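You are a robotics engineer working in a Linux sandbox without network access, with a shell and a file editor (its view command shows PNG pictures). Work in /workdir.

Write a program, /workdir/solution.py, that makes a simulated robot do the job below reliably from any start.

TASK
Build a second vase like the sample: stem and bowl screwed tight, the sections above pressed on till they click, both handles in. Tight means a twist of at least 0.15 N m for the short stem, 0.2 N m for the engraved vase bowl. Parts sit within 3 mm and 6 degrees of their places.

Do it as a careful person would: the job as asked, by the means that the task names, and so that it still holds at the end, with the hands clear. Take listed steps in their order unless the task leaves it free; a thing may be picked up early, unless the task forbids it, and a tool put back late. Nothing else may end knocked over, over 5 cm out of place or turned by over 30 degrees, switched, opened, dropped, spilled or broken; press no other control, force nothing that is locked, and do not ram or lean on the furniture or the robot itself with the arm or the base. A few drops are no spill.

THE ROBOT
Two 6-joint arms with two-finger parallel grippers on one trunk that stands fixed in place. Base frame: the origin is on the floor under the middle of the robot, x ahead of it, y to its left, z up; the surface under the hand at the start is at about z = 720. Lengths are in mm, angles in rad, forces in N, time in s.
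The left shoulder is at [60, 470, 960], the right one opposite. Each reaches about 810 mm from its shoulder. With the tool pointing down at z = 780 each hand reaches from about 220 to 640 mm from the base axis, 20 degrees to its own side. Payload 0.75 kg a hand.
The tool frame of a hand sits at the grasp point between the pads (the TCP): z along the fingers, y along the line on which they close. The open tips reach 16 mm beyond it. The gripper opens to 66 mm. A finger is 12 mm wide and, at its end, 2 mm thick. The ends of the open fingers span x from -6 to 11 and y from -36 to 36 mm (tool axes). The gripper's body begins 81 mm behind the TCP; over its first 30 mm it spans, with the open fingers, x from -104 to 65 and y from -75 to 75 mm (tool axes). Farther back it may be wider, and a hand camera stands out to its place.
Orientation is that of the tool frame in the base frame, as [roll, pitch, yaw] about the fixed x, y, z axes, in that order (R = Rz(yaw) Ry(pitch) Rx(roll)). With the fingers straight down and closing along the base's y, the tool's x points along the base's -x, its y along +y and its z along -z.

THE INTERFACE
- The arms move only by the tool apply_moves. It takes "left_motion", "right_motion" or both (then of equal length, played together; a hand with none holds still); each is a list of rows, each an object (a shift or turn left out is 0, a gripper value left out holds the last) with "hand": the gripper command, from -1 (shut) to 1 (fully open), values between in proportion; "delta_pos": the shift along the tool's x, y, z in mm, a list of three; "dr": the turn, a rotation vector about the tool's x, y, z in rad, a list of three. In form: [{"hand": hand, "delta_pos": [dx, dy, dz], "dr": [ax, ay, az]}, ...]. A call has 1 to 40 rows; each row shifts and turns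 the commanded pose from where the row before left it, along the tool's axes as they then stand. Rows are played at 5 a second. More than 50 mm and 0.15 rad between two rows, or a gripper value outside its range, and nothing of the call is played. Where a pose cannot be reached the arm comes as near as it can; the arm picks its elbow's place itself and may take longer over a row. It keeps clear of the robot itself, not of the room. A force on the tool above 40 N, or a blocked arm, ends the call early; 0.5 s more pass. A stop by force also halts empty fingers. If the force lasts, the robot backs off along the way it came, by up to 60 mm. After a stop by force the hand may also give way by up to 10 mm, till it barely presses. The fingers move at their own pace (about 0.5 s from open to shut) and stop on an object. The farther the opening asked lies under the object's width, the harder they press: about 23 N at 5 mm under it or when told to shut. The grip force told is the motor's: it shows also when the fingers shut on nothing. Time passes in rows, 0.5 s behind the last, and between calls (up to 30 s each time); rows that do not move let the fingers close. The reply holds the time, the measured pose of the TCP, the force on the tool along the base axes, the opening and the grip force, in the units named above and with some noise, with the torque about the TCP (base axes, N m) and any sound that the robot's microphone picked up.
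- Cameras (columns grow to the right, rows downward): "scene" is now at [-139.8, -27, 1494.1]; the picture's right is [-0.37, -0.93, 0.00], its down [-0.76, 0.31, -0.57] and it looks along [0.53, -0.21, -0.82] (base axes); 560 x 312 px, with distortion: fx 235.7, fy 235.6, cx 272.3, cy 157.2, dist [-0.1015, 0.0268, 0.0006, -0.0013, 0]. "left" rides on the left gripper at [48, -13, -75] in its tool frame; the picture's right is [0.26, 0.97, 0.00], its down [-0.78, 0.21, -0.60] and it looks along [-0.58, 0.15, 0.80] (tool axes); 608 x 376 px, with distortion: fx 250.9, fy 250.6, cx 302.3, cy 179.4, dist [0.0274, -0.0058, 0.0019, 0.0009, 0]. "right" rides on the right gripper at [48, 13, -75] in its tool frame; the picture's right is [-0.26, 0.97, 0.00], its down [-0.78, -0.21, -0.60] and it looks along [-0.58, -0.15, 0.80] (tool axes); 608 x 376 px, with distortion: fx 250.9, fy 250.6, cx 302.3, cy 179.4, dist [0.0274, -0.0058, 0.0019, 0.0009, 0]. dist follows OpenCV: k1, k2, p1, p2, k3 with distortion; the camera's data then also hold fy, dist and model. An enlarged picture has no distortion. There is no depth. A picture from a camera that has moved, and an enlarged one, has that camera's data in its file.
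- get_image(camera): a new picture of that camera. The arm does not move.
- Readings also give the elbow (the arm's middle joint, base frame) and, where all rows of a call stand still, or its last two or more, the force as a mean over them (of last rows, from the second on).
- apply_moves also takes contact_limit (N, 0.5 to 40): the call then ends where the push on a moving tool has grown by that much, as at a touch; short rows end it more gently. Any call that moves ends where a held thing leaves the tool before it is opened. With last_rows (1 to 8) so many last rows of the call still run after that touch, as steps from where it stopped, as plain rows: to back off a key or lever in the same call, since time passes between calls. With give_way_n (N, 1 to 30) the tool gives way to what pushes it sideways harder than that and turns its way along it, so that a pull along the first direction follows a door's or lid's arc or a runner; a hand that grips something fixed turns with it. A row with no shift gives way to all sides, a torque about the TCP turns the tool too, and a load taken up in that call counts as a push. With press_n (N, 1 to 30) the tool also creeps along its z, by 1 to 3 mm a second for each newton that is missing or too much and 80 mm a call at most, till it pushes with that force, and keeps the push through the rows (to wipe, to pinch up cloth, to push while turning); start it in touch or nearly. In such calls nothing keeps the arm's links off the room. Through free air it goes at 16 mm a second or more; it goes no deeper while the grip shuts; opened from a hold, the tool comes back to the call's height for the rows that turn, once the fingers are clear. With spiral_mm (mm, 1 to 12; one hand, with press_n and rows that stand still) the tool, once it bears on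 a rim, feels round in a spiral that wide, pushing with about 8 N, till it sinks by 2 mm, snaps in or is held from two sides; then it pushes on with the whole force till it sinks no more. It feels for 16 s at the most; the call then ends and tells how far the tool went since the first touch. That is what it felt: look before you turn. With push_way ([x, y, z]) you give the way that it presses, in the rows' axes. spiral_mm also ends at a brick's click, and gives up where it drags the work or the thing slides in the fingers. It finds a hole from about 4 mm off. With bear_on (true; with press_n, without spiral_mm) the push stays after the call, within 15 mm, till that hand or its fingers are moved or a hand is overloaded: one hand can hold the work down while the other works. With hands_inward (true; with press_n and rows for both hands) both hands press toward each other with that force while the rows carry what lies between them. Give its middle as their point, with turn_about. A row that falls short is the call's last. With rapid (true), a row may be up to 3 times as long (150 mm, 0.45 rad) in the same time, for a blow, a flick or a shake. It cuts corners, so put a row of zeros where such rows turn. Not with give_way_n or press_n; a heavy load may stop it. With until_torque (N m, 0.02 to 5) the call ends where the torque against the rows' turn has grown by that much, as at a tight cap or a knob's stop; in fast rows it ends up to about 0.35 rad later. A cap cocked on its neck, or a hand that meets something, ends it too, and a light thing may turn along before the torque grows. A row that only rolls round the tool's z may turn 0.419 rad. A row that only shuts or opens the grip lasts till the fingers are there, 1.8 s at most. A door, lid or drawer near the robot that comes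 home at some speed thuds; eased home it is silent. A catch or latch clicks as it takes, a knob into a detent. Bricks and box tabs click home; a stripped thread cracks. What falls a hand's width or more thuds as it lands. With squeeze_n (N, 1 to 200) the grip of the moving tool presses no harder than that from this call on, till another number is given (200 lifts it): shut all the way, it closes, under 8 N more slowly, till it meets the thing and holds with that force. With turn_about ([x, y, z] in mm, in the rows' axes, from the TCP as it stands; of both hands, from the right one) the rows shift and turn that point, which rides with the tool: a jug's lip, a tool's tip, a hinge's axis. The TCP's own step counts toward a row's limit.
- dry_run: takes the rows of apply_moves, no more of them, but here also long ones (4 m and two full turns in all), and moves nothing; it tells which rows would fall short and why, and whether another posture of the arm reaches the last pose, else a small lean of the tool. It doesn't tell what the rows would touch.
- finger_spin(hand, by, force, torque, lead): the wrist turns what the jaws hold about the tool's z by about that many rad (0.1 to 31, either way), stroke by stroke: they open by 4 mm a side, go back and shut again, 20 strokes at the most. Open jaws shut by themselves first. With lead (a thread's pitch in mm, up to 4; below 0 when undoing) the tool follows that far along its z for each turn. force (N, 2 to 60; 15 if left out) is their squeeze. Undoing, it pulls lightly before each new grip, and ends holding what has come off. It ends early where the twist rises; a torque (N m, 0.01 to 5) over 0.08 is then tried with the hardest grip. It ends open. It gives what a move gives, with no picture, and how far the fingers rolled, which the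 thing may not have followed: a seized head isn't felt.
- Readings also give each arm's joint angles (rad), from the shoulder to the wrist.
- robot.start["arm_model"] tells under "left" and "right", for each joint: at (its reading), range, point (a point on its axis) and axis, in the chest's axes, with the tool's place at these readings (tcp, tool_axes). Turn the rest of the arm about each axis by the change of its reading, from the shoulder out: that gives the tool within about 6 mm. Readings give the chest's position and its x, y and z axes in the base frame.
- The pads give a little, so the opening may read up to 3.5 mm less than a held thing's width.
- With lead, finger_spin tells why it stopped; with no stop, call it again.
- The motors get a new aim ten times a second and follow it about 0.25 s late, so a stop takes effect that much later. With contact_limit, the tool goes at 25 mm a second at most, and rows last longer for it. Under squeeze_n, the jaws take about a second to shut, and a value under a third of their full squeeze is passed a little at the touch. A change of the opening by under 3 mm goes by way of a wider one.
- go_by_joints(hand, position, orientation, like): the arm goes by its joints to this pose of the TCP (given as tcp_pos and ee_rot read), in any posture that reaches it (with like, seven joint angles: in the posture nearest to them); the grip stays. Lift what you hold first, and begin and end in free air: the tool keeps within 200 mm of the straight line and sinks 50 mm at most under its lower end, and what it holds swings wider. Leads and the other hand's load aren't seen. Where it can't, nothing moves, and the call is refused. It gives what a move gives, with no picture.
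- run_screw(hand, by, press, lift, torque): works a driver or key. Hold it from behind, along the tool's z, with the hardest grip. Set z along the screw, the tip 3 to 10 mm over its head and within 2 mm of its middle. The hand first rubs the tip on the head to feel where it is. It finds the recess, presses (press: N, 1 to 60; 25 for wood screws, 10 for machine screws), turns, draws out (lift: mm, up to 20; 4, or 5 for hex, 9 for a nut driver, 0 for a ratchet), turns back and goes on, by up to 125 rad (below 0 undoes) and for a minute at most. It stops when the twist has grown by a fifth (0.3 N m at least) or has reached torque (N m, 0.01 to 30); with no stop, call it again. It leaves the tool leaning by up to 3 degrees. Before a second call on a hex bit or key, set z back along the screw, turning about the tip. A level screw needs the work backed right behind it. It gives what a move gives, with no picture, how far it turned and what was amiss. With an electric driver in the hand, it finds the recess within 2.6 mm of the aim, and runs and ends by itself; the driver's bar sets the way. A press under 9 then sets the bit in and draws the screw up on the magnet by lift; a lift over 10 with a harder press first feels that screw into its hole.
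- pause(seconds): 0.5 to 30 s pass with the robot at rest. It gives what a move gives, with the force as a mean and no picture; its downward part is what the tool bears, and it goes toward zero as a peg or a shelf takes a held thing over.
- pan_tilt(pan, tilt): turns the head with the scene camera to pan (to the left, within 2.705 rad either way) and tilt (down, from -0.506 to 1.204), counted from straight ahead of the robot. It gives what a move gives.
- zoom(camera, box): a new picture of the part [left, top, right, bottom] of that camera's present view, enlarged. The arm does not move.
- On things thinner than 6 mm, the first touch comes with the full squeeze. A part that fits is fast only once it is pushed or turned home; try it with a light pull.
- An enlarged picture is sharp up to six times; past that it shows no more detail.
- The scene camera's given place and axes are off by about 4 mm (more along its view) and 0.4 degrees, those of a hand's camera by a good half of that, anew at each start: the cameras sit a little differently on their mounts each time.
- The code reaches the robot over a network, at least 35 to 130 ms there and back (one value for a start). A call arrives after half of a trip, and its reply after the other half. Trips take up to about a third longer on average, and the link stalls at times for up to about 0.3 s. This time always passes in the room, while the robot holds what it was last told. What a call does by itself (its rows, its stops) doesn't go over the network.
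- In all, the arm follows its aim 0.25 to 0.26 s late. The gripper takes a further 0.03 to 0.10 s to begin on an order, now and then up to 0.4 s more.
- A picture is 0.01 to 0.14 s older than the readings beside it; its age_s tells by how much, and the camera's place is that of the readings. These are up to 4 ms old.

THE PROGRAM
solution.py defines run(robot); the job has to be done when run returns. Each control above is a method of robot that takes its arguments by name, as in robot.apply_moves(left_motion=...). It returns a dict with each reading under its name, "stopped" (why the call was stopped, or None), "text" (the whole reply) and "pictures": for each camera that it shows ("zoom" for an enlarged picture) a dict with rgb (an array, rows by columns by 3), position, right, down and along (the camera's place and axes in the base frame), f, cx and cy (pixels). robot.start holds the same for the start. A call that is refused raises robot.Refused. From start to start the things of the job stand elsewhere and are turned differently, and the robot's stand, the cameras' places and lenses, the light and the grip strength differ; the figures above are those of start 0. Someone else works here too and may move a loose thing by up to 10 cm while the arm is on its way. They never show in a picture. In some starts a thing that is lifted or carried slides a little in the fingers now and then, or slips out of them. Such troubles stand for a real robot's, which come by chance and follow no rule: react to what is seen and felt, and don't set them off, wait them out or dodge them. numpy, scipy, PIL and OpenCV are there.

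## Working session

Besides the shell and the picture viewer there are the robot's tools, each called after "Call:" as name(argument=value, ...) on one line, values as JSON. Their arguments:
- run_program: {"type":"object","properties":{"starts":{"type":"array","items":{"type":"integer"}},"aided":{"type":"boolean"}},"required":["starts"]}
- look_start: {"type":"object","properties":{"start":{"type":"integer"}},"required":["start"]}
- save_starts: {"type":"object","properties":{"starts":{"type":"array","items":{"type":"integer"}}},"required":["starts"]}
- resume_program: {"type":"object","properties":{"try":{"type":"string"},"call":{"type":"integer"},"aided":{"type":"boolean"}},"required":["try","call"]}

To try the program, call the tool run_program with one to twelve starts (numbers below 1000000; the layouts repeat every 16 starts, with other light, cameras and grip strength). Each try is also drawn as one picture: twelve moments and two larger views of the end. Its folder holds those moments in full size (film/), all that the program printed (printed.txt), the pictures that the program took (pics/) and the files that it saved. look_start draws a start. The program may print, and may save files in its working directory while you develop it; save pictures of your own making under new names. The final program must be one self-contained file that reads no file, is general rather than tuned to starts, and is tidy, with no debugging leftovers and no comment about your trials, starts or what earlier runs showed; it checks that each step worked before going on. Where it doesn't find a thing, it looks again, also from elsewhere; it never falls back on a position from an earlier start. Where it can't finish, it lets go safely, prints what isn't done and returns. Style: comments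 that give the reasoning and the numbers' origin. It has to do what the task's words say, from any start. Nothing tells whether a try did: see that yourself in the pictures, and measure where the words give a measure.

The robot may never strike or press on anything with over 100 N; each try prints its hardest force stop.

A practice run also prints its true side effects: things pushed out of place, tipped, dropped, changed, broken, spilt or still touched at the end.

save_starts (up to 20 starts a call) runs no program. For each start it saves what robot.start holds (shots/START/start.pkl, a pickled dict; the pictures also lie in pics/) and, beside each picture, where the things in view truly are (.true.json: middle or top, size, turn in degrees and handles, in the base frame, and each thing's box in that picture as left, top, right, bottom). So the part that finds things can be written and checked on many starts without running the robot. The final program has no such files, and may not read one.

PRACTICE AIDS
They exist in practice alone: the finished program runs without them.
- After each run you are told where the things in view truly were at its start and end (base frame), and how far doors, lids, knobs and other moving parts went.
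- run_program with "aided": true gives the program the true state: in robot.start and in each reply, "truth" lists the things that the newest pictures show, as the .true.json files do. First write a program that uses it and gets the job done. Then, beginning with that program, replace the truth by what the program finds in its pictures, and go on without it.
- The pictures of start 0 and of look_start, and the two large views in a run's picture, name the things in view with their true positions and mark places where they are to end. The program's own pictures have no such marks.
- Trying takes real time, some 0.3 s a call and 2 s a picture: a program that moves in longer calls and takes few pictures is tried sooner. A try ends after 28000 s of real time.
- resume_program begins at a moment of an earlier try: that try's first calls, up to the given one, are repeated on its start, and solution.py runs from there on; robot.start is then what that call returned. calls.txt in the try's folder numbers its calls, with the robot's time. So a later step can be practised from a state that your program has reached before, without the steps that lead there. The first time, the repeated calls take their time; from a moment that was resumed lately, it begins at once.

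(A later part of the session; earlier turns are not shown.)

```bash
cd /workdir; awk '/STEP 10/{f=1} f' runs/038_start77/log.txt | grep -v 'confirm\|settle\|watch\|track' | cut -c1-200 | head -70
```

```text
 537 1080 STEP 10 put on the neck real 1899
 537 1080   take neck left lean -0.00 cost 0.0
 546 1096       lower 36.9 [-2.28  1.2  -0.56] F [-1.7  1.5  1.2]
 547 1097       close gap 23.6 of 22.9 hold [ 1.83  0.44 25.21]
 548 1099       skim 59 load height 21 max 217 end 217
 549 1104  DROP 7 [381. 121. 885.] vase [325.  77. 722.]
 550 1106 # apply_moves heard: thud, thud
 551 1108  TROUBLE dropped on purpose _dropping < go < come_over < insert < add < logged
 551 1108  RECOVER
 561 1129    seek found [] missing ['neck']
 561 1129    on top set() match 0.00
 561 1129    seek found [] missing ['neck']
 563 1142    seek found [] missing ['neck']
 565 1146    seek found [('neck', [397.0, 95.0, 731.0], 'tilt 91')] missing []
 565 1146   examine neck {'centre': [401.0, 92.0, 732.0], 'yaw': -153.0, 'tilt': 93}
 571 1167    joint 3 views 0.51@93 0.19@90 0.14@82 0.14@87 0.07@0 0.04@0 0.04@0
 571 1167    seek found [('neck', [397.0, 97.0, 734.0], 'tilt 93')] missing []
 571 1167   take neck left lean 1.51 cost 6.8
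 582 1194       lower 39.2 [-2.79  1.29 -0.01] F [-3.8  2.7  2.4]
 584 1196       close gap 24.7 of 23.4 hold [ 9.71  0.98 11.53]
 585 1198   hand_over neck from left
 586 1198       regard 0.95 [-0.43 -0.97  0.47] [-0.1 -0.6 -1.4]
 586 1198    meeting cost 2.3 [467.37  40.66 946.3 ] [-0.24 -0.82 -0.52]
 586 1198       skim 52 load height 32 max 213 end 213
 588 1206       regard 0.92 [ 0.1   0.01 -0.16] [ 0.  0. -0.]
 592 1216       disagree [-4.1   0.79  1.22] [-0.5 -0.1 -1. ] change [-4.1   0.79  1.22] last 0.50 [287.  41.]
 596 1223       disagree [-3.65  1.01  1.83] [-1.2  0.  -1.1] change [0.46 0.21 0.61] last 0.61 [339.  69.]
 600 1228       disagree [-3.3   1.44  2.1 ] [-1.3 -0.3 -1.1] change [0.37 0.41 0.26] last 0.60 [337.  58.]
 604 1234       close gap 24.2 of 22.9 hold [ 8.52  1.53 24.81]
 609 1248       regard 0.85 [-0.6   1.37 -0.54] [-0.3  0.7  0.1]
 609 1248       skim 58 load height 219 max 219 end 212
 613 1267       regard 0.86 [ 0.06 -0.   -0.01] [-0.  0.  0.]
 616 1269     observe first vase 516:0.87 top 313:0.88 fing 0.29 part 240:0.75 slid [-0.1  0.   0.4] vase [-2.3  2.7  4.3] cam [-1.3  2.6  4. ] rel [ 2.66 -1.52] z 200.9 tilt 0.4
 634 1298     observe  vase 419:0.83 top 272:0.85 fing 0.27 part 261:0.73 slid [ 0.1  0.  -0.3] vase [-0.1 -0.2  0.1] cam [-1.9  2.9  4. ] rel [0.23 0.02] z 196.0 tilt 1.0
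 641 1308       stir 0.3 [-0.18 -0.55 -0.45] F [0.2 0.9 9. ]
 641 1308       lower 9.5 [0.08 0.78 1.73] F [0.2 0.9 9. ]
 642 1309       press 6 [-0.35 -0.91  0.04] F [0.5 0.6 4.5]
 643 1310       press 9 [-0.41 -0.65 -0.16] F [2.4 3.2 8.4]
 644 1312       press 12 [-0.34 -0.55  0.13] F [ 2.9  6.  10. ]
 645 1313       press 15 [-1.06 -1.92  0.24] F [ 1.   2.1 11.5]
 646 1314       press 18 [-1.4  -1.97  0.3 ] F [ 0.9  1.5 13.9]
 647 1315       press 21 [-1.04 -1.99 -0.06] F [ 1.4  5.1 17.1]
 649 1315     observe  vase 289:0.69 top 154:0.59 fing 0.11 part 269:0.72 slid [ 0.1  0.  -0.1] vase [-1.2 -3.8 -1.2] cam [1.4 6.1 1.7] rel [-3.8  -4.21] z 189.8 tilt 0.6
 649 1315  TROUBLE the neck stands 4.8 mm over its seat attach < add < logged
 649 1315  RECOVER
 650 1318       skim 7 load height 214 max 216 end 216
 652 1319       regard 0.86 [-0.07 -0.03  0.01] [ 0.  -0.1  0. ]
 655 1321     observe first vase 483:0.87 top 282:0.89 fing 0.31 part 250:0.76 slid [-0.2 -0.   0.3] vase [0.5 3.6 1. ] cam [-1.9  2.6  4. ] rel [-0.29 -2.83] z 202.3 tilt 1.3
 666 1336     observe  vase 371:0.77 top 226:0.73 fing 0.34 part 257:0.68 slid [ 0.2  0.  -0.3] vase [ 0.7  0.7 -1.4] cam [-1.   3.5  2.5] rel [-0.89 -1.31] z 194.9 tilt 0.8
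 679 1357     observe  vase 357:0.88 top 199:0.84 fing 0.28 part 256:0.68 slid [ 0.1  0.  -0.1] vase [-0.2  0.  -0.1] cam [-2.   3.7  2.5] rel [ 0.16 -0.41] z 193.3 tilt 1.0
 683 1365       stir 0.3 [-0.66 -1.72 -0.37] F [-1.5 -1.6  5.5]
 684 1368       stir 0.6 [-0.27 -0.3  -0.01] F [0.2 0.  7.2]
 685 1371       stir 1.0 [-0.04 -0.12 -0.03] F [1.4 2.5 6.6]
 686 1374       stir 1.5 [-0.05 -0.6   0.08] F [0.3 1.7 4. ]
 686 1374       lower 6.8 [-0.47 -0.91  3.71] F [0.3 1.7 4. ]
 686 1374  TROUBLE something is in the way of the right hand lower < lower < insert < add < logged
 686 1374  RECOVER
 687 1376       skim 10 load height 213 max 215 end 215
 689 1378       regard 0.91 [ 0.39 -0.08 -0.45] [ 0.2  8.7 -0.2]
 692 1380     observe first vase 522:0.87 top 365:0.91 fing 0.22 part 230:0.72 slid [-0.3 -0.1  1. ] vase [-1.6  0.6  1.9] cam [-2.9  4.1  4.3] rel [ 1.65 -0.15] z 203.5 tilt 0.5
 702 1392     observe  vase 402:0.87 top 273:0.89 fing 0.18 part 284:0.82 slid [ 0.   0.  -0.5] vase [-0.3 -0.2  0.1] cam [-3.4  4.   4.4] rel [-0.71 -0.62] z 195.4 tilt 0.7
 707 1399       lower 8.9 [0.58 1.07 1.86] F [-1.  -0.7  5.3]
 708 1400       press 6 [-0.41 -0.6   0.08] F [0.2 1.6 5.1]
 709 1401       press 9 [-0.52 -1.74  0.11] F [0.9 3.  7.8]
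 710 1402       press 12 [-1.07 -1.72  0.47] F [ 0.8  3.2 10.7]
 711 1403       press 15 [-0.97 -1.94  0.44] F [ 2.5  6.2 12.8]
 712 1404       press 18 [-1.61 -3.1   0.47] F [ 0.6  4.6 14.9]
 713 1406       press 21 [-1.94 -3.75  0.34] F [ 0.7  5.7 18.6]
 715 1406     observe  vase 307:0.60 top 173:0.58 fing 0.17 part 327:0.62 slid [ 0.4  0.2 -0.5] vase [-0.6 -2.2  0.9] cam [ 1.2 14.7  3.5] rel [ -4.61 -12.64] z 190.1 tilt 8.2
 715 1406  TROUBLE the neck stands 5.1 mm over its seat attach < add < logged
```

```bash
cd /workdir; ls; wc -l src/*.py; cat dev/build.sh; head -40 src/a_geom.py
```

```text
__pycache__
dev
pics
runs
shots
solution.py
src
start0
    97 src/a_geom.py
   226 src/b_shapes.py
   101 src/c_parts.py
   442 src/d_vision.py
   543 src/e_arm.py
   362 src/f_cell.py
   257 src/g_plan.py
   626 src/h_job.py
  2654 total
#!/bin/bash
# build.sh [extra files]: concatenates the sources and the given files into solution.py
cd /workdir; cat src/[a-z]_*.py "$@" > solution.py; python3 -m py_compile solution.py && wc -l solution.py
import collections
import contextlib
import copy
import itertools
import math

import cv2
import numpy as np
from scipy.interpolate import CubicSpline
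from scipy.linalg import block_diag
from scipy.spatial import ConvexHull
from scipy.spatial.transform import Rotation

TABLE = 720.0
UP = np.array([0.0, 0.0, 1.0])
DOWN = np.diag([-1.0, 1.0, -1.0])       # tool axes with the fingers straight down


# ---------------------------------------------------------------- geometry

def vec(*values):
    return np.array(values, float)


def norm(v):
    return float(np.linalg.norm(v))


def unit(v):
    return v / np.maximum(np.linalg.norm(v, axis=-1, keepdims=True), 1e-9)


def rot(v):
    return cv2.Rodrigues(np.array(v, float))[0]


def rotvec(R):
    return Rotation.from_matrix(R).as_rotvec()
```

```bash
cd /workdir; cat src/g_plan.py
```

```text
# ---------------------------------------------------------------- choosing grasps and places

# Where the pads meet each part: height on the part, distance behind the fingertips, the gap they then
# read and the opening to come with. They hold the widest ring, the foot by its stud, a handle by its top.
Grip = collections.namedtuple('Grip', 'height depth gap opening')
GRIPS = {'foot': Grip(32, 6, 7.0, 36), 'bead': Grip(5.5, 2, 35.3, 56), 'stem': Grip(15, 4.5, 26.7, 50),
         'bowl': Grip(45, 5, 56.6, OPEN), 'band': Grip(8, 4, 58.0, OPEN), 'shoulder': Grip(7, 3.5, 57.4, OPEN),
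         'collar': Grip(7.5, 3.5, 30.7, 52), 'neck': Grip(14, 4, 22.9, 46), 'knop': Grip(12, 5, 28.8, 52),
         'mouth': Grip(44, 7, 52.1, OPEN), 'handle': Grip(77.5, 6.5, 7.3, 32), 'block': Grip(16, 6, 49.0, OPEN)}
# A fallen part is held at the same ring, or else by its base, below the lugs, by the tube, by the bow; with less room to spare.
FALLEN_GRIPS = {name: grip._replace(depth=3.5, opening=min(grip.gap + 18, OPEN)) for name, grip in (
    GRIPS | {'bowl': Grip(3.5, 0, 24.8, 0), 'shoulder': Grip(3, 0, 57.4, 0), 'neck': Grip(9, 0, 23.4, 0),
             'mouth': Grip(8, 0, 19.5, 0)}).items()}
Grasp = collections.namedtuple('Grasp', 'cost arm grip tool balls')     # tool: its pose in the part's frame
NO_GRASP = Grasp(math.inf, None, None, None, None)
AWKWARD = 2.5       # the cost from which another way is looked for


def pinch(name, towards, lean):
    """The tool's pose in a part's frame when the middles of the pads meet it. The fingers close level."""
    grip = GRIPS[name]
    return facing([6 if name == 'handle' else 0, 0, grip.height], towards, lean) @ frame([-PAD, 0, grip.depth - TIP])


def holds(name):
    """The costs and the poses of all ways to hold a part from its top."""
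    if name == 'handle':    # leaning so that the hand will clear the vase's mouth
        ways = [(cost, math.pi, lean) for cost, lean in ((1.0, 0.45), (0, 0.55), (0.15, 0.65), (0.7, 0.8))]
    else:
        free = {'shoulder': 0.55, 'block': 0.1}.get(name, math.pi)      # off the lugs; flat on the block's sides
        ways = [(2 * abs(lean) + 0.3 * (lean < 0), towards, lean) for towards in np.arange(36) * math.pi / 18
                if abs(wrap(towards, math.pi)) < free for lean in (0, 0.15, 0.3, 0.45, 0.6, 0.72, -0.2, -0.4, -0.6)]
    ways = [(cost + 1.5 * bool(x), shifted(pinch(name, *way), [x, 0, 0]))       # the block may be held near an end
            for cost, *way in ways for x in ((0, -34, 34) if name == 'block' else (0,))]
    return np.array([cost for cost, _ in ways]), np.array([tool for _, tool in ways])


def fallen_holds(name, pose):
    """The same for a part that has fallen over: from above, with the fingers closing across its axis or the handle's bow."""
    grip, bow = FALLEN_GRIPS[name], HANDLE.solids[0]
    spines = zip(bow.path[5:37:5], bow.along[5:37:5]) if name == 'handle' else [(UP * grip.height, UP)]     # short of its curl
    costs, tools, level = [], [], pose[2, 3] + PARTS[name].lowest(pose[:3, :3])
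    for P, along in spines:
        headings = heading(pose[:3, :3] @ along) + np.arange(0, 6, math.pi / 6 if pose[2, 2] < -0.95 else math.pi)
        for towards, lean, roll in itertools.product(headings, np.arange(-4, 5) * 0.2, (0, 0.2, -0.2, 0.4, -0.4)):
            T = frame(apply(pose, P), rot(roll * vec(math.cos(towards), math.sin(towards), 0))) @ facing([0, 0, 0], towards, lean)
            # How far the corners of the open fingertips, which are 10 mm wide, would have to come up to clear the table.
            lift = max(level + 0.5 - T[2] @ vec(0, 0, grip.depth, 1) + np.abs(T[2, :2]) @ vec(5, grip.opening / 2), 0)
            tool = inverse(pose) @ shifted(T, UP * lift) @ frame([-PAD, 0, grip.depth - TIP])
            # Its top stays free for the other hand; the foot's stud is hidden from below.
            if -0.35 < tool[2, 2] < (0.3 if name == 'foot' else 1.1) and (roll == 0 or lift == 0 and pose[2, 2] > -0.95):
                costs.append(2 * abs(lean) + lift / 3)
                tools.append(tool)
    return np.array(costs), np.array(tools)


def approach(name, pose, tools):
    """The tool's poses, on a new axis before the last two: at its grips on a part, over the part, and back for a look."""
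    height = PARTS[name].height - GRIPS[name].height + GRIPS[name].depth + 5
    over = shifted(pose @ tools, UP * (height if (pose[..., 2, 2] > 0.99).all() else 40))
    return np.stack([pose @ tools, over, over @ frame([0, 0, -78 if name == 'block' else -32])], -3)


def all_round(T, count=24, cost=0.0):
    return [(cost, T @ frame(R=rot(UP * 2 * math.pi * k / count))) for k in range(count)]


def crowding(room):
    """The cost of coming close to something. The balls are 3 to 8 mm bigger than the hand."""
    return np.where(room > 1, np.maximum(14 - room, 0) / 5, math.inf)


def strain(arm, gap, poses, posts):
    """The costs of series of tool poses (close to things, elbow or wrist nearly straight, wrist turned far), and their postures."""
    q = arm.postures(poses)
    able = np.isfinite(q).all((1, 2))
    costs = np.full(len(q), math.inf)
    if able.any():
        costs[able] = crowding(arm.room(q[able], posts, gap, low=True).min(1)) \
            + 3 * np.maximum([0.8, 0.6] - q[able][..., [2, 4]].min(1), 0).sum(1) + np.abs(q[able, 0]) @ vec(0, 0, 0, 0.5, 0, 0.15)
    return costs, q


class Planner(Cell):
    """Chooses the arm, the grasp and the place for each move."""

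    def grasps(self, name, pose, posts):
        """The ways in which either arm can take a part at a pose, the easiest first. Only the right one draws handles."""
        fallen = pose[2, 2] < 0.85
        grip, (prices, tools) = (FALLEN_GRIPS[name], fallen_holds(name, pose)) if fallen else (GRIPS[name], holds(name))
        prices, found = prices + 5 * np.abs(tools[:, :3, 1] @ pose[2, :3]), []      # the fingers had better close level
        for arm in [self.right] if name == 'handle' and not fallen else self.arms.values():
            costs, q = strain(arm, grip.opening, approach(name, pose, tools), posts)
            costs += prices + self.whim * self.random.random(len(costs))
            able = costs < math.inf
            if able.any():
                found += [Grasp(cost, arm, grip, tool, balls)
                          for cost, tool, balls in zip(costs[able], tools[able], arm.balls(q[able], grip.opening))]
        return sorted(found, key=lambda grasp: grasp.cost)

    def best_goal(self, name, arm, tool, goals):
        """Of the goals (cost, pose of the part), the easiest one to reach with a grasp: its cost and pose."""
        if not goals:
            return math.inf, None
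        tools = np.array([goal for _, goal in goals]) @ tool
        posts = self.posts(name, 'foot') if goals[0][1][2, 3] > TABLE + 10 else self.posts(name)
        costs, _ = strain(arm, GRIPS[name].opening, np.stack([tools, shifted(tools, UP * 45)], 1), posts)
        costs += [cost for cost, _ in goals] + self.whim * self.random.random(len(costs))
        return costs.min(), goals[costs.argmin()][1]

    def easiest(self, name, posts):
        """The cost of the easiest grasp on a part, as it stands among some posts."""
        return min((grasp.cost for grasp in self.grasps(name, self.things[name].pose, posts)), default=math.inf)

    def plan(self, name, grasps, goals):
        """The easiest of the grasps that also reaches one of the goals, with the cost of both."""
        best, tried = NO_GRASP, collections.Counter()
        for grasp in grasps:
            kind = grasp.arm, round(grasp.tool[2, 0], 2)        # grasps of the same lean reach much the same goals
            tried[kind] += 1
            if grasp.cost < best.cost and tried[kind] <= 2:
                cost = grasp.cost + self.best_goal(name, grasp.arm, grasp.tool, goals)[0]
                best = grasp._replace(cost=cost) if cost < best.cost else best
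        return best

    def onward(self, name, arm):
        """The ways to hold a part from its top, with what it would cost an arm to bring it to the vase or to a resting place."""
        prices, tools = holds(name)
        if name == 'handle':        # the vase is turned to suit the arm
            return prices + 2 * (arm is self.left), tools
        ends = [(2.0, self.resting_places(name))] + ([(0.0, self.seats(name))] if ORDER[len(self.vase.pieces)] == name else [])
        leans = tools[:, 2, 0].round(2)
        for lean in set(leans):
            prices[leans == lean] += min(price + self.best_goal(name, arm, tools[leans == lean][0], goals)[0] for price, goals in ends)
        return prices, tools

    def meeting(self, name, giver, hold, gap, prices, tools):
        """The easiest way to pass a part in the air from a hand, which has it at the pose `hold`, to the other one.

        Returns the cost, the giver's pose, and the one of the tools (poses in the part's frame) that the taker comes to.
        """
        taker, opening, posts, count = giver.other, GRIPS[name].opening, self.posts(name), 5000
        # The fingers pass between each other, where their balls are 5 mm too big each.
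        shutting = np.vstack([hand_balls(width) for width in np.linspace(opening, GRIPS[name].gap, 3)])
        prices = prices + crowding(between_balls(placed(shutting, tools), placed(hand_balls(gap), inverse(hold))) + 10)
        k = self.random.choice(np.argsort(prices)[:12], count)
        part = np.tile(np.eye(4), (count, 1, 1))
        part[:, :3, :3] = Rotation.from_quat(self.random.normal(size=(count, 4))).as_matrix()
        part[:, :3, 3] = self.random.uniform([300, -170, TABLE + 90], [560, 170, TABLE + 340], (count, 3))
        costs, postures = prices[k] + (part[:, 2, 3] - TABLE) / 200, []
        for arm, T, width in ((giver, part @ inverse(hold), gap), (taker, part @ tools[k], opening)):
            q = arm.postures(np.stack([T, T @ frame([0, 0, -75])], 1), loosely=True)
            costs[np.isnan(q).any((1, 2))] = math.inf
            able = costs < math.inf
            if not able.any():
                return math.inf, None, None
            strained = np.maximum(np.c_[0.9 - q[able, :, 2], 0.8 - q[able, :, 4], np.abs(q[able, 0, 3:]) - [1.5, 1.8, 2.5]], 0)
            costs[able] += 3 * strained.sum(1) + crowding(arm.room(q[able], posts, width).min(1) - 25)
            postures.append(q[:, 0])
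        first, second = (arm.balls(q[able]) for arm, q in zip((giver, taker), postures))
        forearms = np.minimum(between_balls(first[:, -5:], second), between_balls(first, second[:, -5:]))
        costs[able] += crowding(forearms - 25)
        best = costs.argmin()
        return costs[best], part[best] @ inverse(hold), tools[k[best]]

    def pickup(self, name):
        """The easiest grasp on a fallen part from which the other hand can take it over."""
        best, grasps = NO_GRASP, self.grasps(name, self.things[name].pose, self.posts(name))
        for arm in self.arms.values():
            onward = self.onward(name, arm.other)
            for grasp in [grasp for grasp in grasps if grasp.arm is arm][:12]:
                if grasp.cost + onward[0].min() + 1 < best.cost:
                    cost = grasp.cost + self.meeting(name, arm, inverse(grasp.tool), grasp.grip.gap, *onward)[0]
                    best = grasp._replace(cost=cost) if cost < best.cost else best
        if best.arm is None:
            raise Trouble(f'no hand can pick up the fallen {name}')
        return best

    def seats(self, name):
        """The poses in which a section may sit on the vase, each with a cost."""
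        seat = self.vase.pose @ frame(UP * SEATS[name])
        if name == 'shoulder':      # best with a lug toward the arm that brings the handles
            seat = seat @ frame(R=rot(UP * (heading(self.right.chain.shoulder - self.vase.place) - heading(seat[:3, 0]))))
            return [(2 * abs(wrap(k * math.pi / 12, math.pi)), T) for k, (_, T) in enumerate(all_round(seat))]
        if name == 'mouth':         # on the sample a petal points along the lugs
            return all_round(seat @ frame(R=self.piece('shoulder')[:3, :3]), 8)
        return all_round(seat)

    @staticmethod
    def tower(site, name):
        """The posts of the vase when a section's turn comes. It wanders by a centimetre while it is screwed."""
        count = ORDER.index(name)
        posts = Thing(KIT['sample'][:count], frame(site)).posts()
        return [(x, y, radius + 10, top) for x, y, radius, top in posts]

    def free_places(self, name, room, posts):
        """Places for a thing with some mm of room to the posts; among the kit, where the table is known to be."""
        known = np.array([post for thing in self.things.values() for post in thing.posts()] + self.vacated)
        radius = PARTS[name].radius
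        front, back = max((known[:, 0] - known[:, 2]).min() + radius + 15, PLATE_EDGE + 95), known[:, 0].max()
        right, left = known[:, 1].min() + radius, known[:, 1].max() + 60
        places = np.array([(x, y, TABLE) for x in np.arange(front, max(back, front + 1), 12) for y in np.arange(right, left, 12)])
        return places[distance(np.c_[places, np.full(len(places), radius)], posts) > room]

    def resting_places(self, name, reserved=()):
        """Poses on the table, with costs, from which a thing is easily taken: parts by the left hand, handles by the right.

        reserved: posts that will be there later.
        """
        thing, posts = self.things[name], self.posts(name) + list(reserved)
        places = self.free_places(name, 22, posts)
        costs = np.linalg.norm(places - thing.place, axis=1) / 500
        if len(places) == 0:
            return []
        if name == 'block':
            poses = np.array([frame(P, thing.pose[:3, :3]) for P in places])
            for _, place in thing.pieces[1:]:
                tools = approach('handle', poses @ place, pinch('handle', math.pi, 0.6))
                costs += strain(self.right, GRIPS['handle'].opening, tools, posts)[0]
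            return [(costs[k], poses[k]) for k in np.argsort(costs)[:60] if costs[k] < math.inf]
        poses = np.array([frame(P, rot(UP * heading(P - self.left.chain.shoulder))) for P in places])
        costs += np.min([2 * lean + strain(self.left, GRIPS[name].opening, approach(name, poses, pinch(name, 0, lean)), posts)[0]
                         for lean in (0, 0.3)], axis=0)
        # Both the easiest places and the easy ones nearest to the right arm, which may have to bring it.
        nearest = costs + np.linalg.norm(places - self.right.chain.shoulder, axis=1) / 40
        chosen = set(np.argsort(costs)[:6]) | set(np.argsort(nearest)[:30:3])
        return [goal for k in chosen if costs[k] < math.inf for goal in all_round(poses[k], 12, costs[k])]

    def on_site(self, name, places):
        """Whether a loose part would have to make way for the foot at each of the places."""
        return np.linalg.norm((places - self.things[name].place)[..., :2], axis=-1) < SHAPES['foot'].radius + SHAPES[name].radius + 16

    def choose_site(self):
        """Where to build: in easy reach of both arms, and so that the growing vase stands in the way of few parts."""
        foot, places = self.vase, self.free_places('foot', 16, self.posts(*ORDER))
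        places = np.vstack([foot.place, places])
        to_left, to_right = (np.linalg.norm((places - arm.chain.shoulder)[:, :2], axis=1) for arm in self.arms.values())
        # Beyond 490 mm the left hand can't stand upright over the mouth, beyond 675 the right can't bring a handle.
        costs = (np.maximum(to_left - 450, 0) + np.maximum(to_right - 630, 0) + 20 * np.maximum(to_left - 485, 0)
                 + 20 * np.maximum(to_right - 670, 0)) / 40 + self.whim * self.random.random(len(places))
        costs += np.maximum(PLATE_EDGE + 115 - places[:, 0], 0) / 25      # the vase wanders, and the table ends near the plate
        costs[0] -= 1.0
        # The left hand has to swing all round while it screws.
        costs += crowding(distance(np.c_[places + UP * 165, 90 + 0 * costs], self.posts(*ORDER)) + 14) * 3
        order = np.argsort(costs)[:120]
        for count, name in enumerate(ORDER[1:], 1):
            grasps = self.grasps(name, self.things[name].pose, self.posts(*ORDER[:count + 1]))[:200:2]
            prices, balls = np.array([grasp.cost for grasp in grasps]), np.array([grasp.balls for grasp in grasps])
            for k in order:
                if self.on_site(name, places[k]):
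                    costs[k] += 1.5 * AWKWARD
                elif grasps:
                    extra = np.min(prices + crowding(distance(balls, self.tower(places[k], name)).min((1, 2)))) - prices[0]
                    costs[k] += min(extra, AWKWARD)     # at worst the part is set aside first
        return places[order[np.argmin(costs[order])]]
```

```bash
cd /workdir; sed -n 1,330p src/h_job.py
```

```text
# ---------------------------------------------------------------- the job

# A thread: its pitch, how far above the seat it catches, the fingertips' height on the part (just over a ledge that
# takes the push) and their gap there, the twist asked, and the push for the last stroke. Only the foot's friction on
# the table holds against the twist, with about 0.016 N m for each newton of push.
Thread = collections.namedtuple('Thread', 'pitch catch tips gap twist push')
THREADS = {'stem': Thread(1.25, 3.9, 23.0, 23.0, 0.15, 19), 'bowl': Thread(1.5, 4.6, 51.2, 52.0, 0.2, 26)}
LUGS_LEVEL = SEATS['shoulder'] + 35     # between the lugs and the handles' bows
STROKE = 5.4        # rad; the wrist rolls 3.05 either way


class Job(Planner):
    """The steps of the job. Each can be begun again after a trouble."""

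    def __init__(self, robot):
        super().__init__(robot)
        self.site = None            # where the vase is to be built
        self.block_home = None      # where the handles' block stood, if it had to be moved

    # -- taking things and standing them down

    def holder(self, name):
        return next((arm for arm in self.arms.values() if name in self.things and arm.held is self.things[name]), None)

    def seize(self, name, grasp, source, place=np.eye(4)):
        """Looks at a thing from just above, and brings the open fingers down round it, or round its piece at a place."""
        arm, thing = grasp.arm, self.things[source]
        if arm.held is not None:
            raise Trouble(f'the {arm.hand} hand is not free')
        poses = approach(name, thing.pose @ place, grasp.tool)
        self.go(arm, poses[2], poses[:2], opening=grasp.grip.opening)
        middle = apply(thing.pose @ place, UP * PARTS[name].height / 2)
        if not self.confirm(source, [self.look(arm.hand, middle, PARTS[name].bound + 14)]):
            raise Trouble(f'the {source} is not where it was')
        grip, over, _ = approach(name, thing.pose @ place, grasp.tool)
        if arm.settle(over, (PAD, 0, TIP), 1.0) > 2.5:
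            raise Trouble(f'the hand does not come to rest over the {name}')
        if not arm.lower(arm.tool[2, 3] - grip[2, 3], 10, steer=0.25, lag=6.5, short=5) or thing.fallen:
            arm.press(0)        # round a low part the fingertips may have met the table

    def take(self, name, grasp):
        self.seize(name, grasp, name)
        self.vacated += self.things[name].posts()
        grasp.arm.close_on(self.things[name], grasp.grip.gap)
        grasp.arm.rise(18)

    def regard(self, arm):
        """Finds anew how the load sits in the fingers: it may have slid, or swung about the line between the pads."""
        thing, fits = arm.held, [(0.45, arm.held.pose)]     # right fits match by over 0.65, wrong ones by about 0.4
        view = self.look(arm.hand, thing.middle, thing.shape.bound + 14)
        for angle in (0, 0.2, -0.2, 0.4, -0.4, 0.65, -0.65, 0.9, -0.9):
            guess = Thing(thing.pieces, twist(np.r_[0, 0, 0, arm.tool[:3, 1] * angle], apply(arm.tool, [PAD, 0, 10])) @ thing.pose)
            match, motion = track(view, guess.bodies(), guess.middle, 6)
            fits.append((match - 0.05 * abs(angle), motion @ guess.pose))
            if match > 0.65:
                break
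        arm.carry(max(fits, key=lambda pair: pair[0])[1])

    def release(self, arm):
        """Takes the load off the joints, opens the fingers and draws them back."""
        arm.press(0)
        arm.let_go(arm.gap + 20)
        arm.back_off()

    def put(self, name, goals):
        """Stands what a hand holds on the table, at the easiest of the goals."""
        arm, thing = self.holder(name), self.things[name]
        cost, goal = self.best_goal(name, arm, inverse(arm.hold), goals)
        if cost == math.inf:
            raise Trouble(f'there is no place for the {name}')
        T = goal @ inverse(arm.hold)
        self.go(arm, shifted(T, UP * 45), [T])
        self.regard(arm)
        arm.glide(shifted(goal @ inverse(arm.hold), UP * 3), 6)
        arm.touch_down()
        self.release(arm)
        thing.stand(TABLE)

    def move(self, name, goals):
        """Moves a thing to one of the goals. False if neither arm can."""
        if self.holder(name) is None:
            grasp = self.plan(name, self.grasps(name, self.things[name].pose, self.posts(name)), goals)
            if grasp.arm is None:
                return False
            self.take(name, grasp)
        self.put(name, goals)
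        return True

    def set_aside(self, name, reserved=()):
        if name == 'block' and self.block_home is None:
            self.block_home = self.things[name].pose
        self.retrieve(name)
        return self.move(name, self.resting_places(name, reserved))

    def make_room(self, name):
        """If no hand gets at a part, sets aside the neighbour that is in the way."""
        if self.holder(name) is not None or self.easiest(name, self.posts(name)) < math.inf:
            return
        place = self.things[name].place
        loose = [other for other in ORDER[1:] + ['block'] if other in self.things and other != name and not self.things[other].fallen]
        for other in sorted(loose, key=lambda other: norm(self.things[other].place - place))[:3]:
            if self.easiest(name, self.posts(name, other)) < math.inf and self.set_aside(other, [(*place[:2], 75, TABLE + 50)]):
                return
        raise Trouble(f'no hand gets at the {name}')

    def disagreement(self, taker, error, reach):
        """The motion that takes the other hand's idea of a pose to the taker's; `error` is a guess, good to `reach` mm.

        The taker's camera shows the other hand and its load, but hardly how far away they are. That is told by
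        where the other camera sees the taker's fingers.
        """
        giver = taker.other
        seen = Thing(giver.held.pieces + [(fingers(giver.gap), inverse(giver.hold))], error @ giver.held.pose)
        ahead = self.look(taker.hand, seen.middle, seen.shape.bound + 14 + reach)
        match, motion = track(ahead, seen.bodies(), seen.middle, reach)
        if match < 0.4:
            raise Trouble(f'the {taker.hand} camera does not show the other hand')
        back, fits = self.look(giver.hand, apply(inverse(motion @ error), taker.tool[:3, 3]), 50 + reach), []
        for depth in range(-reach, reach + 1, 5):
            guess = shifted(motion @ error, depth * unit(seen.middle - ahead.eye))
            mover, view = Mover(seen.middle, 3, 0.03), copy.copy(back)
            view.pose = guess @ back.pose
            bodies = Thing(seen.pieces, guess @ giver.held.pose).bodies(mover) + [Body(fingers(taker.gap), taker.tool)]
            counts = fit([(ahead, None), (view, mover)], bodies, (3, 2, 1.4, 1))
            fits.append((share(counts) - 0.001 * abs(depth), mover.motion @ guess))
        return max(fits, key=lambda pair: pair[0])[1]

    def hand_over(self, name):
        """Passes a part that one hand holds from the side or the bottom to the other hand, which takes it from its top."""
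        giver, grip = self.holder(name), GRIPS[name]
        taker, thing = giver.other, giver.held
        self.regard(giver)
        cost, T, tool = self.meeting(name, giver, giver.hold, giver.gap, *self.onward(name, taker))
        if cost == math.inf:
            raise Trouble(f'the hands cannot meet at the {name}')
        self.park(taker)
        self.go(giver, T)
        self.regard(giver)
        if not taker.travel(taker.reach(thing.pose @ tool @ frame([0, 0, -75])), self.posts(), opening=grip.opening):
            raise Trouble(f'the {taker.hand} arm finds no way')
        error = np.eye(4)
        for reach, back in ((20, 35), (10, 12), (5, 0)):
            error = self.disagreement(taker, error, reach)
            for _ in range(3):      # friction leaves the hand a millimetre or two off each time
                if norm((error @ thing.pose @ tool @ frame([0, 0, -back]) - taker.tool)[:3, 3]) > 1.5 + back / 6:
                    taker.glide(error @ thing.pose @ tool @ frame([0, 0, -back]), 4)
        thing.pose = error @ thing.pose
        taker.close_on(Thing(thing.pieces, thing.pose), grip.gap)
        self.things[name] = taker.held
        giver.let_go(giver.gap + 20)
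        giver.back_off(70)
        self.park(giver)
        self.regard(taker)

    def tip_up(self):
        """Takes the fallen foot by its stud and sets it on its rim, so steeply that it tips onto its base."""
        foot = self.vase
        places = sorted(self.free_places('foot', 25, self.posts('foot')), key=lambda P: norm(P - foot.place))[:60:4]
        if not self.move('foot', [(norm(P - foot.place) / 100 + tilt / 40, T @ resting(foot.shape, tilt, 0))
                                  for P in places for _, T in all_round(frame(P), 12) for tilt in (42, 53, 62)]):
            raise Trouble('the foot cannot be stood up')
        self.review()

    def retrieve(self, name):
        """If a part has fallen over, stands it up or gets it into a hand from its top."""
        arm = self.holder(name)
        if self.things[name].fallen if arm is None else arm.askew:
            self.make_room(name)
            if name == 'foot':
                return self.tip_up()
            if arm is None:
                self.take(name, self.pickup(name))
            self.hand_over(name)

    def prepare(self):
        """Brings the foot to the building site, and sets aside what the growing vase would hide from the hands."""
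        self.retrieve('foot')
        self.site = self.choose_site()
        for name in ORDER[1:]:
            if self.on_site(name, self.site):
                self.make_room(name)
                self.set_aside(name, self.tower(self.site, 'mouth'))
        if norm(self.site - self.vase.place) > 10:
            self.make_room('foot')
            if not self.move('foot', all_round(frame(self.site))):
                raise Trouble('the foot cannot be brought to its place')
        for count, name in enumerate(ORDER[2:], 2):
            posts, tower = self.posts(*ORDER[:count + 1]), self.tower(self.vase.place, name)
            if self.easiest(name, posts + tower) > self.easiest(name, posts) + 1.5:
                self.set_aside(name, tower)

    def fetch(self, name):
        """Takes a section so that it can be put on the vase; by way of a resting place if it would be awkward."""
        self.retrieve(name)
        arm = self.holder(name)
        if arm is not None:
            if self.best_goal(name, arm, inverse(arm.hold), self.seats(name))[0] < 2 * AWKWARD:
                return
            self.set_aside(name)
        for relay in (True, False):
            self.make_room(name)
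            grasp = self.plan(name, self.grasps(name, self.things[name].pose, self.posts(name)), self.seats(name))
            if grasp.cost < AWKWARD or not (relay and self.set_aside(name)):
                break
        if grasp.arm is None:
            raise Trouble(f'no hand can bring the {name}')
        self.take(name, grasp)

    # -- putting parts on the vase

    def screens(self, arm):
        """The bodies that may hide a load at the vase."""
        return self.vase.bodies(drawn=False) + [Body(fingers(arm.gap), arm.tool, drawn=False)]

    def find_swing(self, arm, views):
        """The pose of a handle that may have swung about the line between the pads, which only a side view shows well."""
        pivot, fits = apply(arm.tool, [PAD, 0, 10]), []
        for angle in np.arange(-6, 7) * 0.05:
            pose, mover = twist(np.r_[0, 0, 0, arm.tool[:3, 1] * angle], pivot) @ arm.held.pose, Mover(pivot, 2, 0.02)
            counts = fit([(view, None) for view in views], [Body(HANDLE, pose, mover), *self.screens(arm)], (3, 1.5, 1))
            fits.append((share(counts) - 0.1 * abs(angle), mover.motion @ pose))
        return max(fits, key=lambda pair: pair[0])[1]

    def observe(self, arm, joint, first=False):
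        """Fits the vase and the part at a joint to pictures from the working hand and, from the side, the other one.

        The part is the hand's load, or else the top section. Both come out as the working hand sees them, so the
        error of its readings drops out. `joint` is a point on the vase. Returns the part's pose.
        """
        vase, P = self.vase, apply(self.vase.pose, joint)
        own, side = self.look(arm.hand, P + 12 * UP, 46), self.look(arm.other.hand, P + 15 * UP, 55)
        axis = apply(vase.pose, UP * joint[2])
        vase.pose = upright(vase.pose, axis)
        load = [] if arm.held is None else arm.held.bodies()
        hand, others = [Body(fingers(arm.gap), arm.tool)] + load, self.scenery('foot')
        side.pose = shifted(side.pose, -drift(side, hand if first else hand + vase.bodies(), hand + vase.bodies() + others, P, 14))
        for view, reach in ((side, 10), (own, 7), (side, 4)) * first:
            vase.pose = shifted(vase.pose, drift(view, vase.bodies(), vase.bodies() + hand + others, P, reach))
        handle = bool(load) and load[0].shape is HANDLE
        if first and handle:
            vase.spin(self.lug_error([own, side], [Body(body.shape, body.pose, drawn=False) for body in hand]))
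            load[0].pose = self.find_swing(arm, [own, side])
        below = Mover(axis, 3 if first or not load else 0.7, (0.008, 0.008, 0.1 if first else 0.02))
        bodies = vase.bodies(below)
        part = load[0] if load else max(bodies, key=lambda body: body.pose[2, 3])
        part.mover = Mover(apply(arm.tool, [PAD, 0, 10]), 2, 0.04) if load else Mover(part.pose[:3, 3], 3, (0.01, 0.01, 0.1))
        scene = bodies + hand + others
        counts = fit([(own, None), (side, Mover(P, 3, 0.008))], scene, (3.5, 2.5, 1.5, 1, 0.7, 0.5))
        if min(share(counts[:len(bodies)]), share(counts[scene.index(part)])) < 0.5:
            raise Trouble('the pictures do not show the vase and its part where they should be')
        vase.pose = below.motion @ vase.pose
        if load:
            arm.carry(part.mover.motion @ part.pose)
        # In the side view alone a handle matches by 0.7 or more; by 0.6 or less if its peg is fitted to a wrong place.
        if handle and share(fit([(side, Mover(P, 0.1, 0))], arm.held.bodies() + self.screens(arm), (0.5,))) < 0.63 - 0.1 * self.whim:
            raise Trouble('the side view does not show the handle where it should be')
        return part.mover.motion @ part.pose

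    def come_over(self, arm, T, then, joint):
        """Takes the hand to the pose T near the vase, and the other one to where it sees a joint and is not in the way."""
        self.go(arm, T, then)
        if not self.watch(arm.other, apply(self.vase.pose, joint) + 15 * UP, arm.reach([T, *then])):
            raise Trouble(f'the {arm.other.hand} camera gets no view of the vase')

    def bias(self, arm):
        """How far beside a hole to aim. A leaning hand that is held up gives way toward its fingertips, so it aims short."""
        return (min(self.whim, 0.35) * self.random.normal(size=3) - 0.6 * arm.tool[:3, 2]) * [1, 1, 0]

    def insert(self, arm, goal, depth, rest, outward=0.0):
        """Lowers the hand's load to `rest` mm over its goal (a pose on the vase). It engages from `depth` mm up.

        outward: from how far beside the vase the load comes.
        """
        joint = goal[:3, 3] + UP * depth / 2

        def over(height, out=0.0):      # a handle leans outward as far as its socket lets it, away from the mouth
            return self.vase.pose @ goal @ frame([out, 0, height], rot([0, 0.03 * bool(outward), 0])) @ inverse(arm.hold)

        def error():
            return apply(inverse(self.vase.pose @ goal), arm.held.place)

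        self.come_over(arm, over(depth + 22, outward), [over(depth + 12), over(0)], joint)
        self.regard(arm)
        arm.glide(over(depth + 12, 0.4 * outward), 6)
        self.observe(arm, joint, first=True)
        goal = shifted(goal, self.bias(arm) @ self.vase.pose[:3, :3])
        within = 0.45 if outward else 0.7       # a peg has 0.45 mm of play a side; chamfers lead a section in from 1.2 mm
        for _ in range(5):
            arm.settle(over(depth + 2.2), arm.hold[:3, 3], 0.8 * within)
            self.observe(arm, joint)
            if norm(error()[:2]) < within and error()[2] > depth + 0.3:
                self.heard = ''
                return arm.lower(error()[2] - rest, 2.5)
        raise Trouble('the part does not come to rest over its place')

    def attach(self, arm, name, goal, highest):
        """Checks that the load has come down on its goal, and leaves it there as a piece of the vase."""
        try:
            self.observe(arm, goal[:3, 3])
        except Trouble:
            if 'snap' not in self.heard:
                raise
        found = inverse(self.vase.pose @ goal) @ arm.held.pose
        if found[2, 3] > highest or norm(swing(found[:3, 2], UP)) > 0.1:
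            raise Trouble(f'the {name} stands {found[2, 3]:.1f} mm over its seat')
        turn = heading(found[:3, 0]) * (name != 'handle')
        self.vase.pieces.append((self.things.pop(name).shape, goal @ frame(UP * found[2, 3] * (name in THREADS), rot(UP * turn))))
        self.release(arm)

    def click(self, arm):
        """Presses the load down harder and harder. Sections snap in at 9 to 12 N; one step more closes the joint."""
        for force in range(6, 24, 3):
            clicked = 'snap' in self.heard
            arm.press(force)
            if clicked:
                return

    def add(self, name):
        """Puts a section on the vase: the bead lies loose, threads are set on their first turn, the rest is clicked home."""
        if self.piece(name) is not None:
            return
        if name == 'bead' and self.holder(name) is None and norm(self.site - self.vase.place) > 25:
            self.prepare()      # someone has moved the foot
        self.fetch(name)
        arm = self.holder(name)
        goal = inverse(self.vase.pose) @ self.best_goal(name, arm, inverse(arm.hold), self.seats(name))[1]
        depth = max(place[2, 3] + shape.height for shape, place in self.vase.pieces) - SEATS[name]
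        if name == 'bead' or name in THREADS:
```

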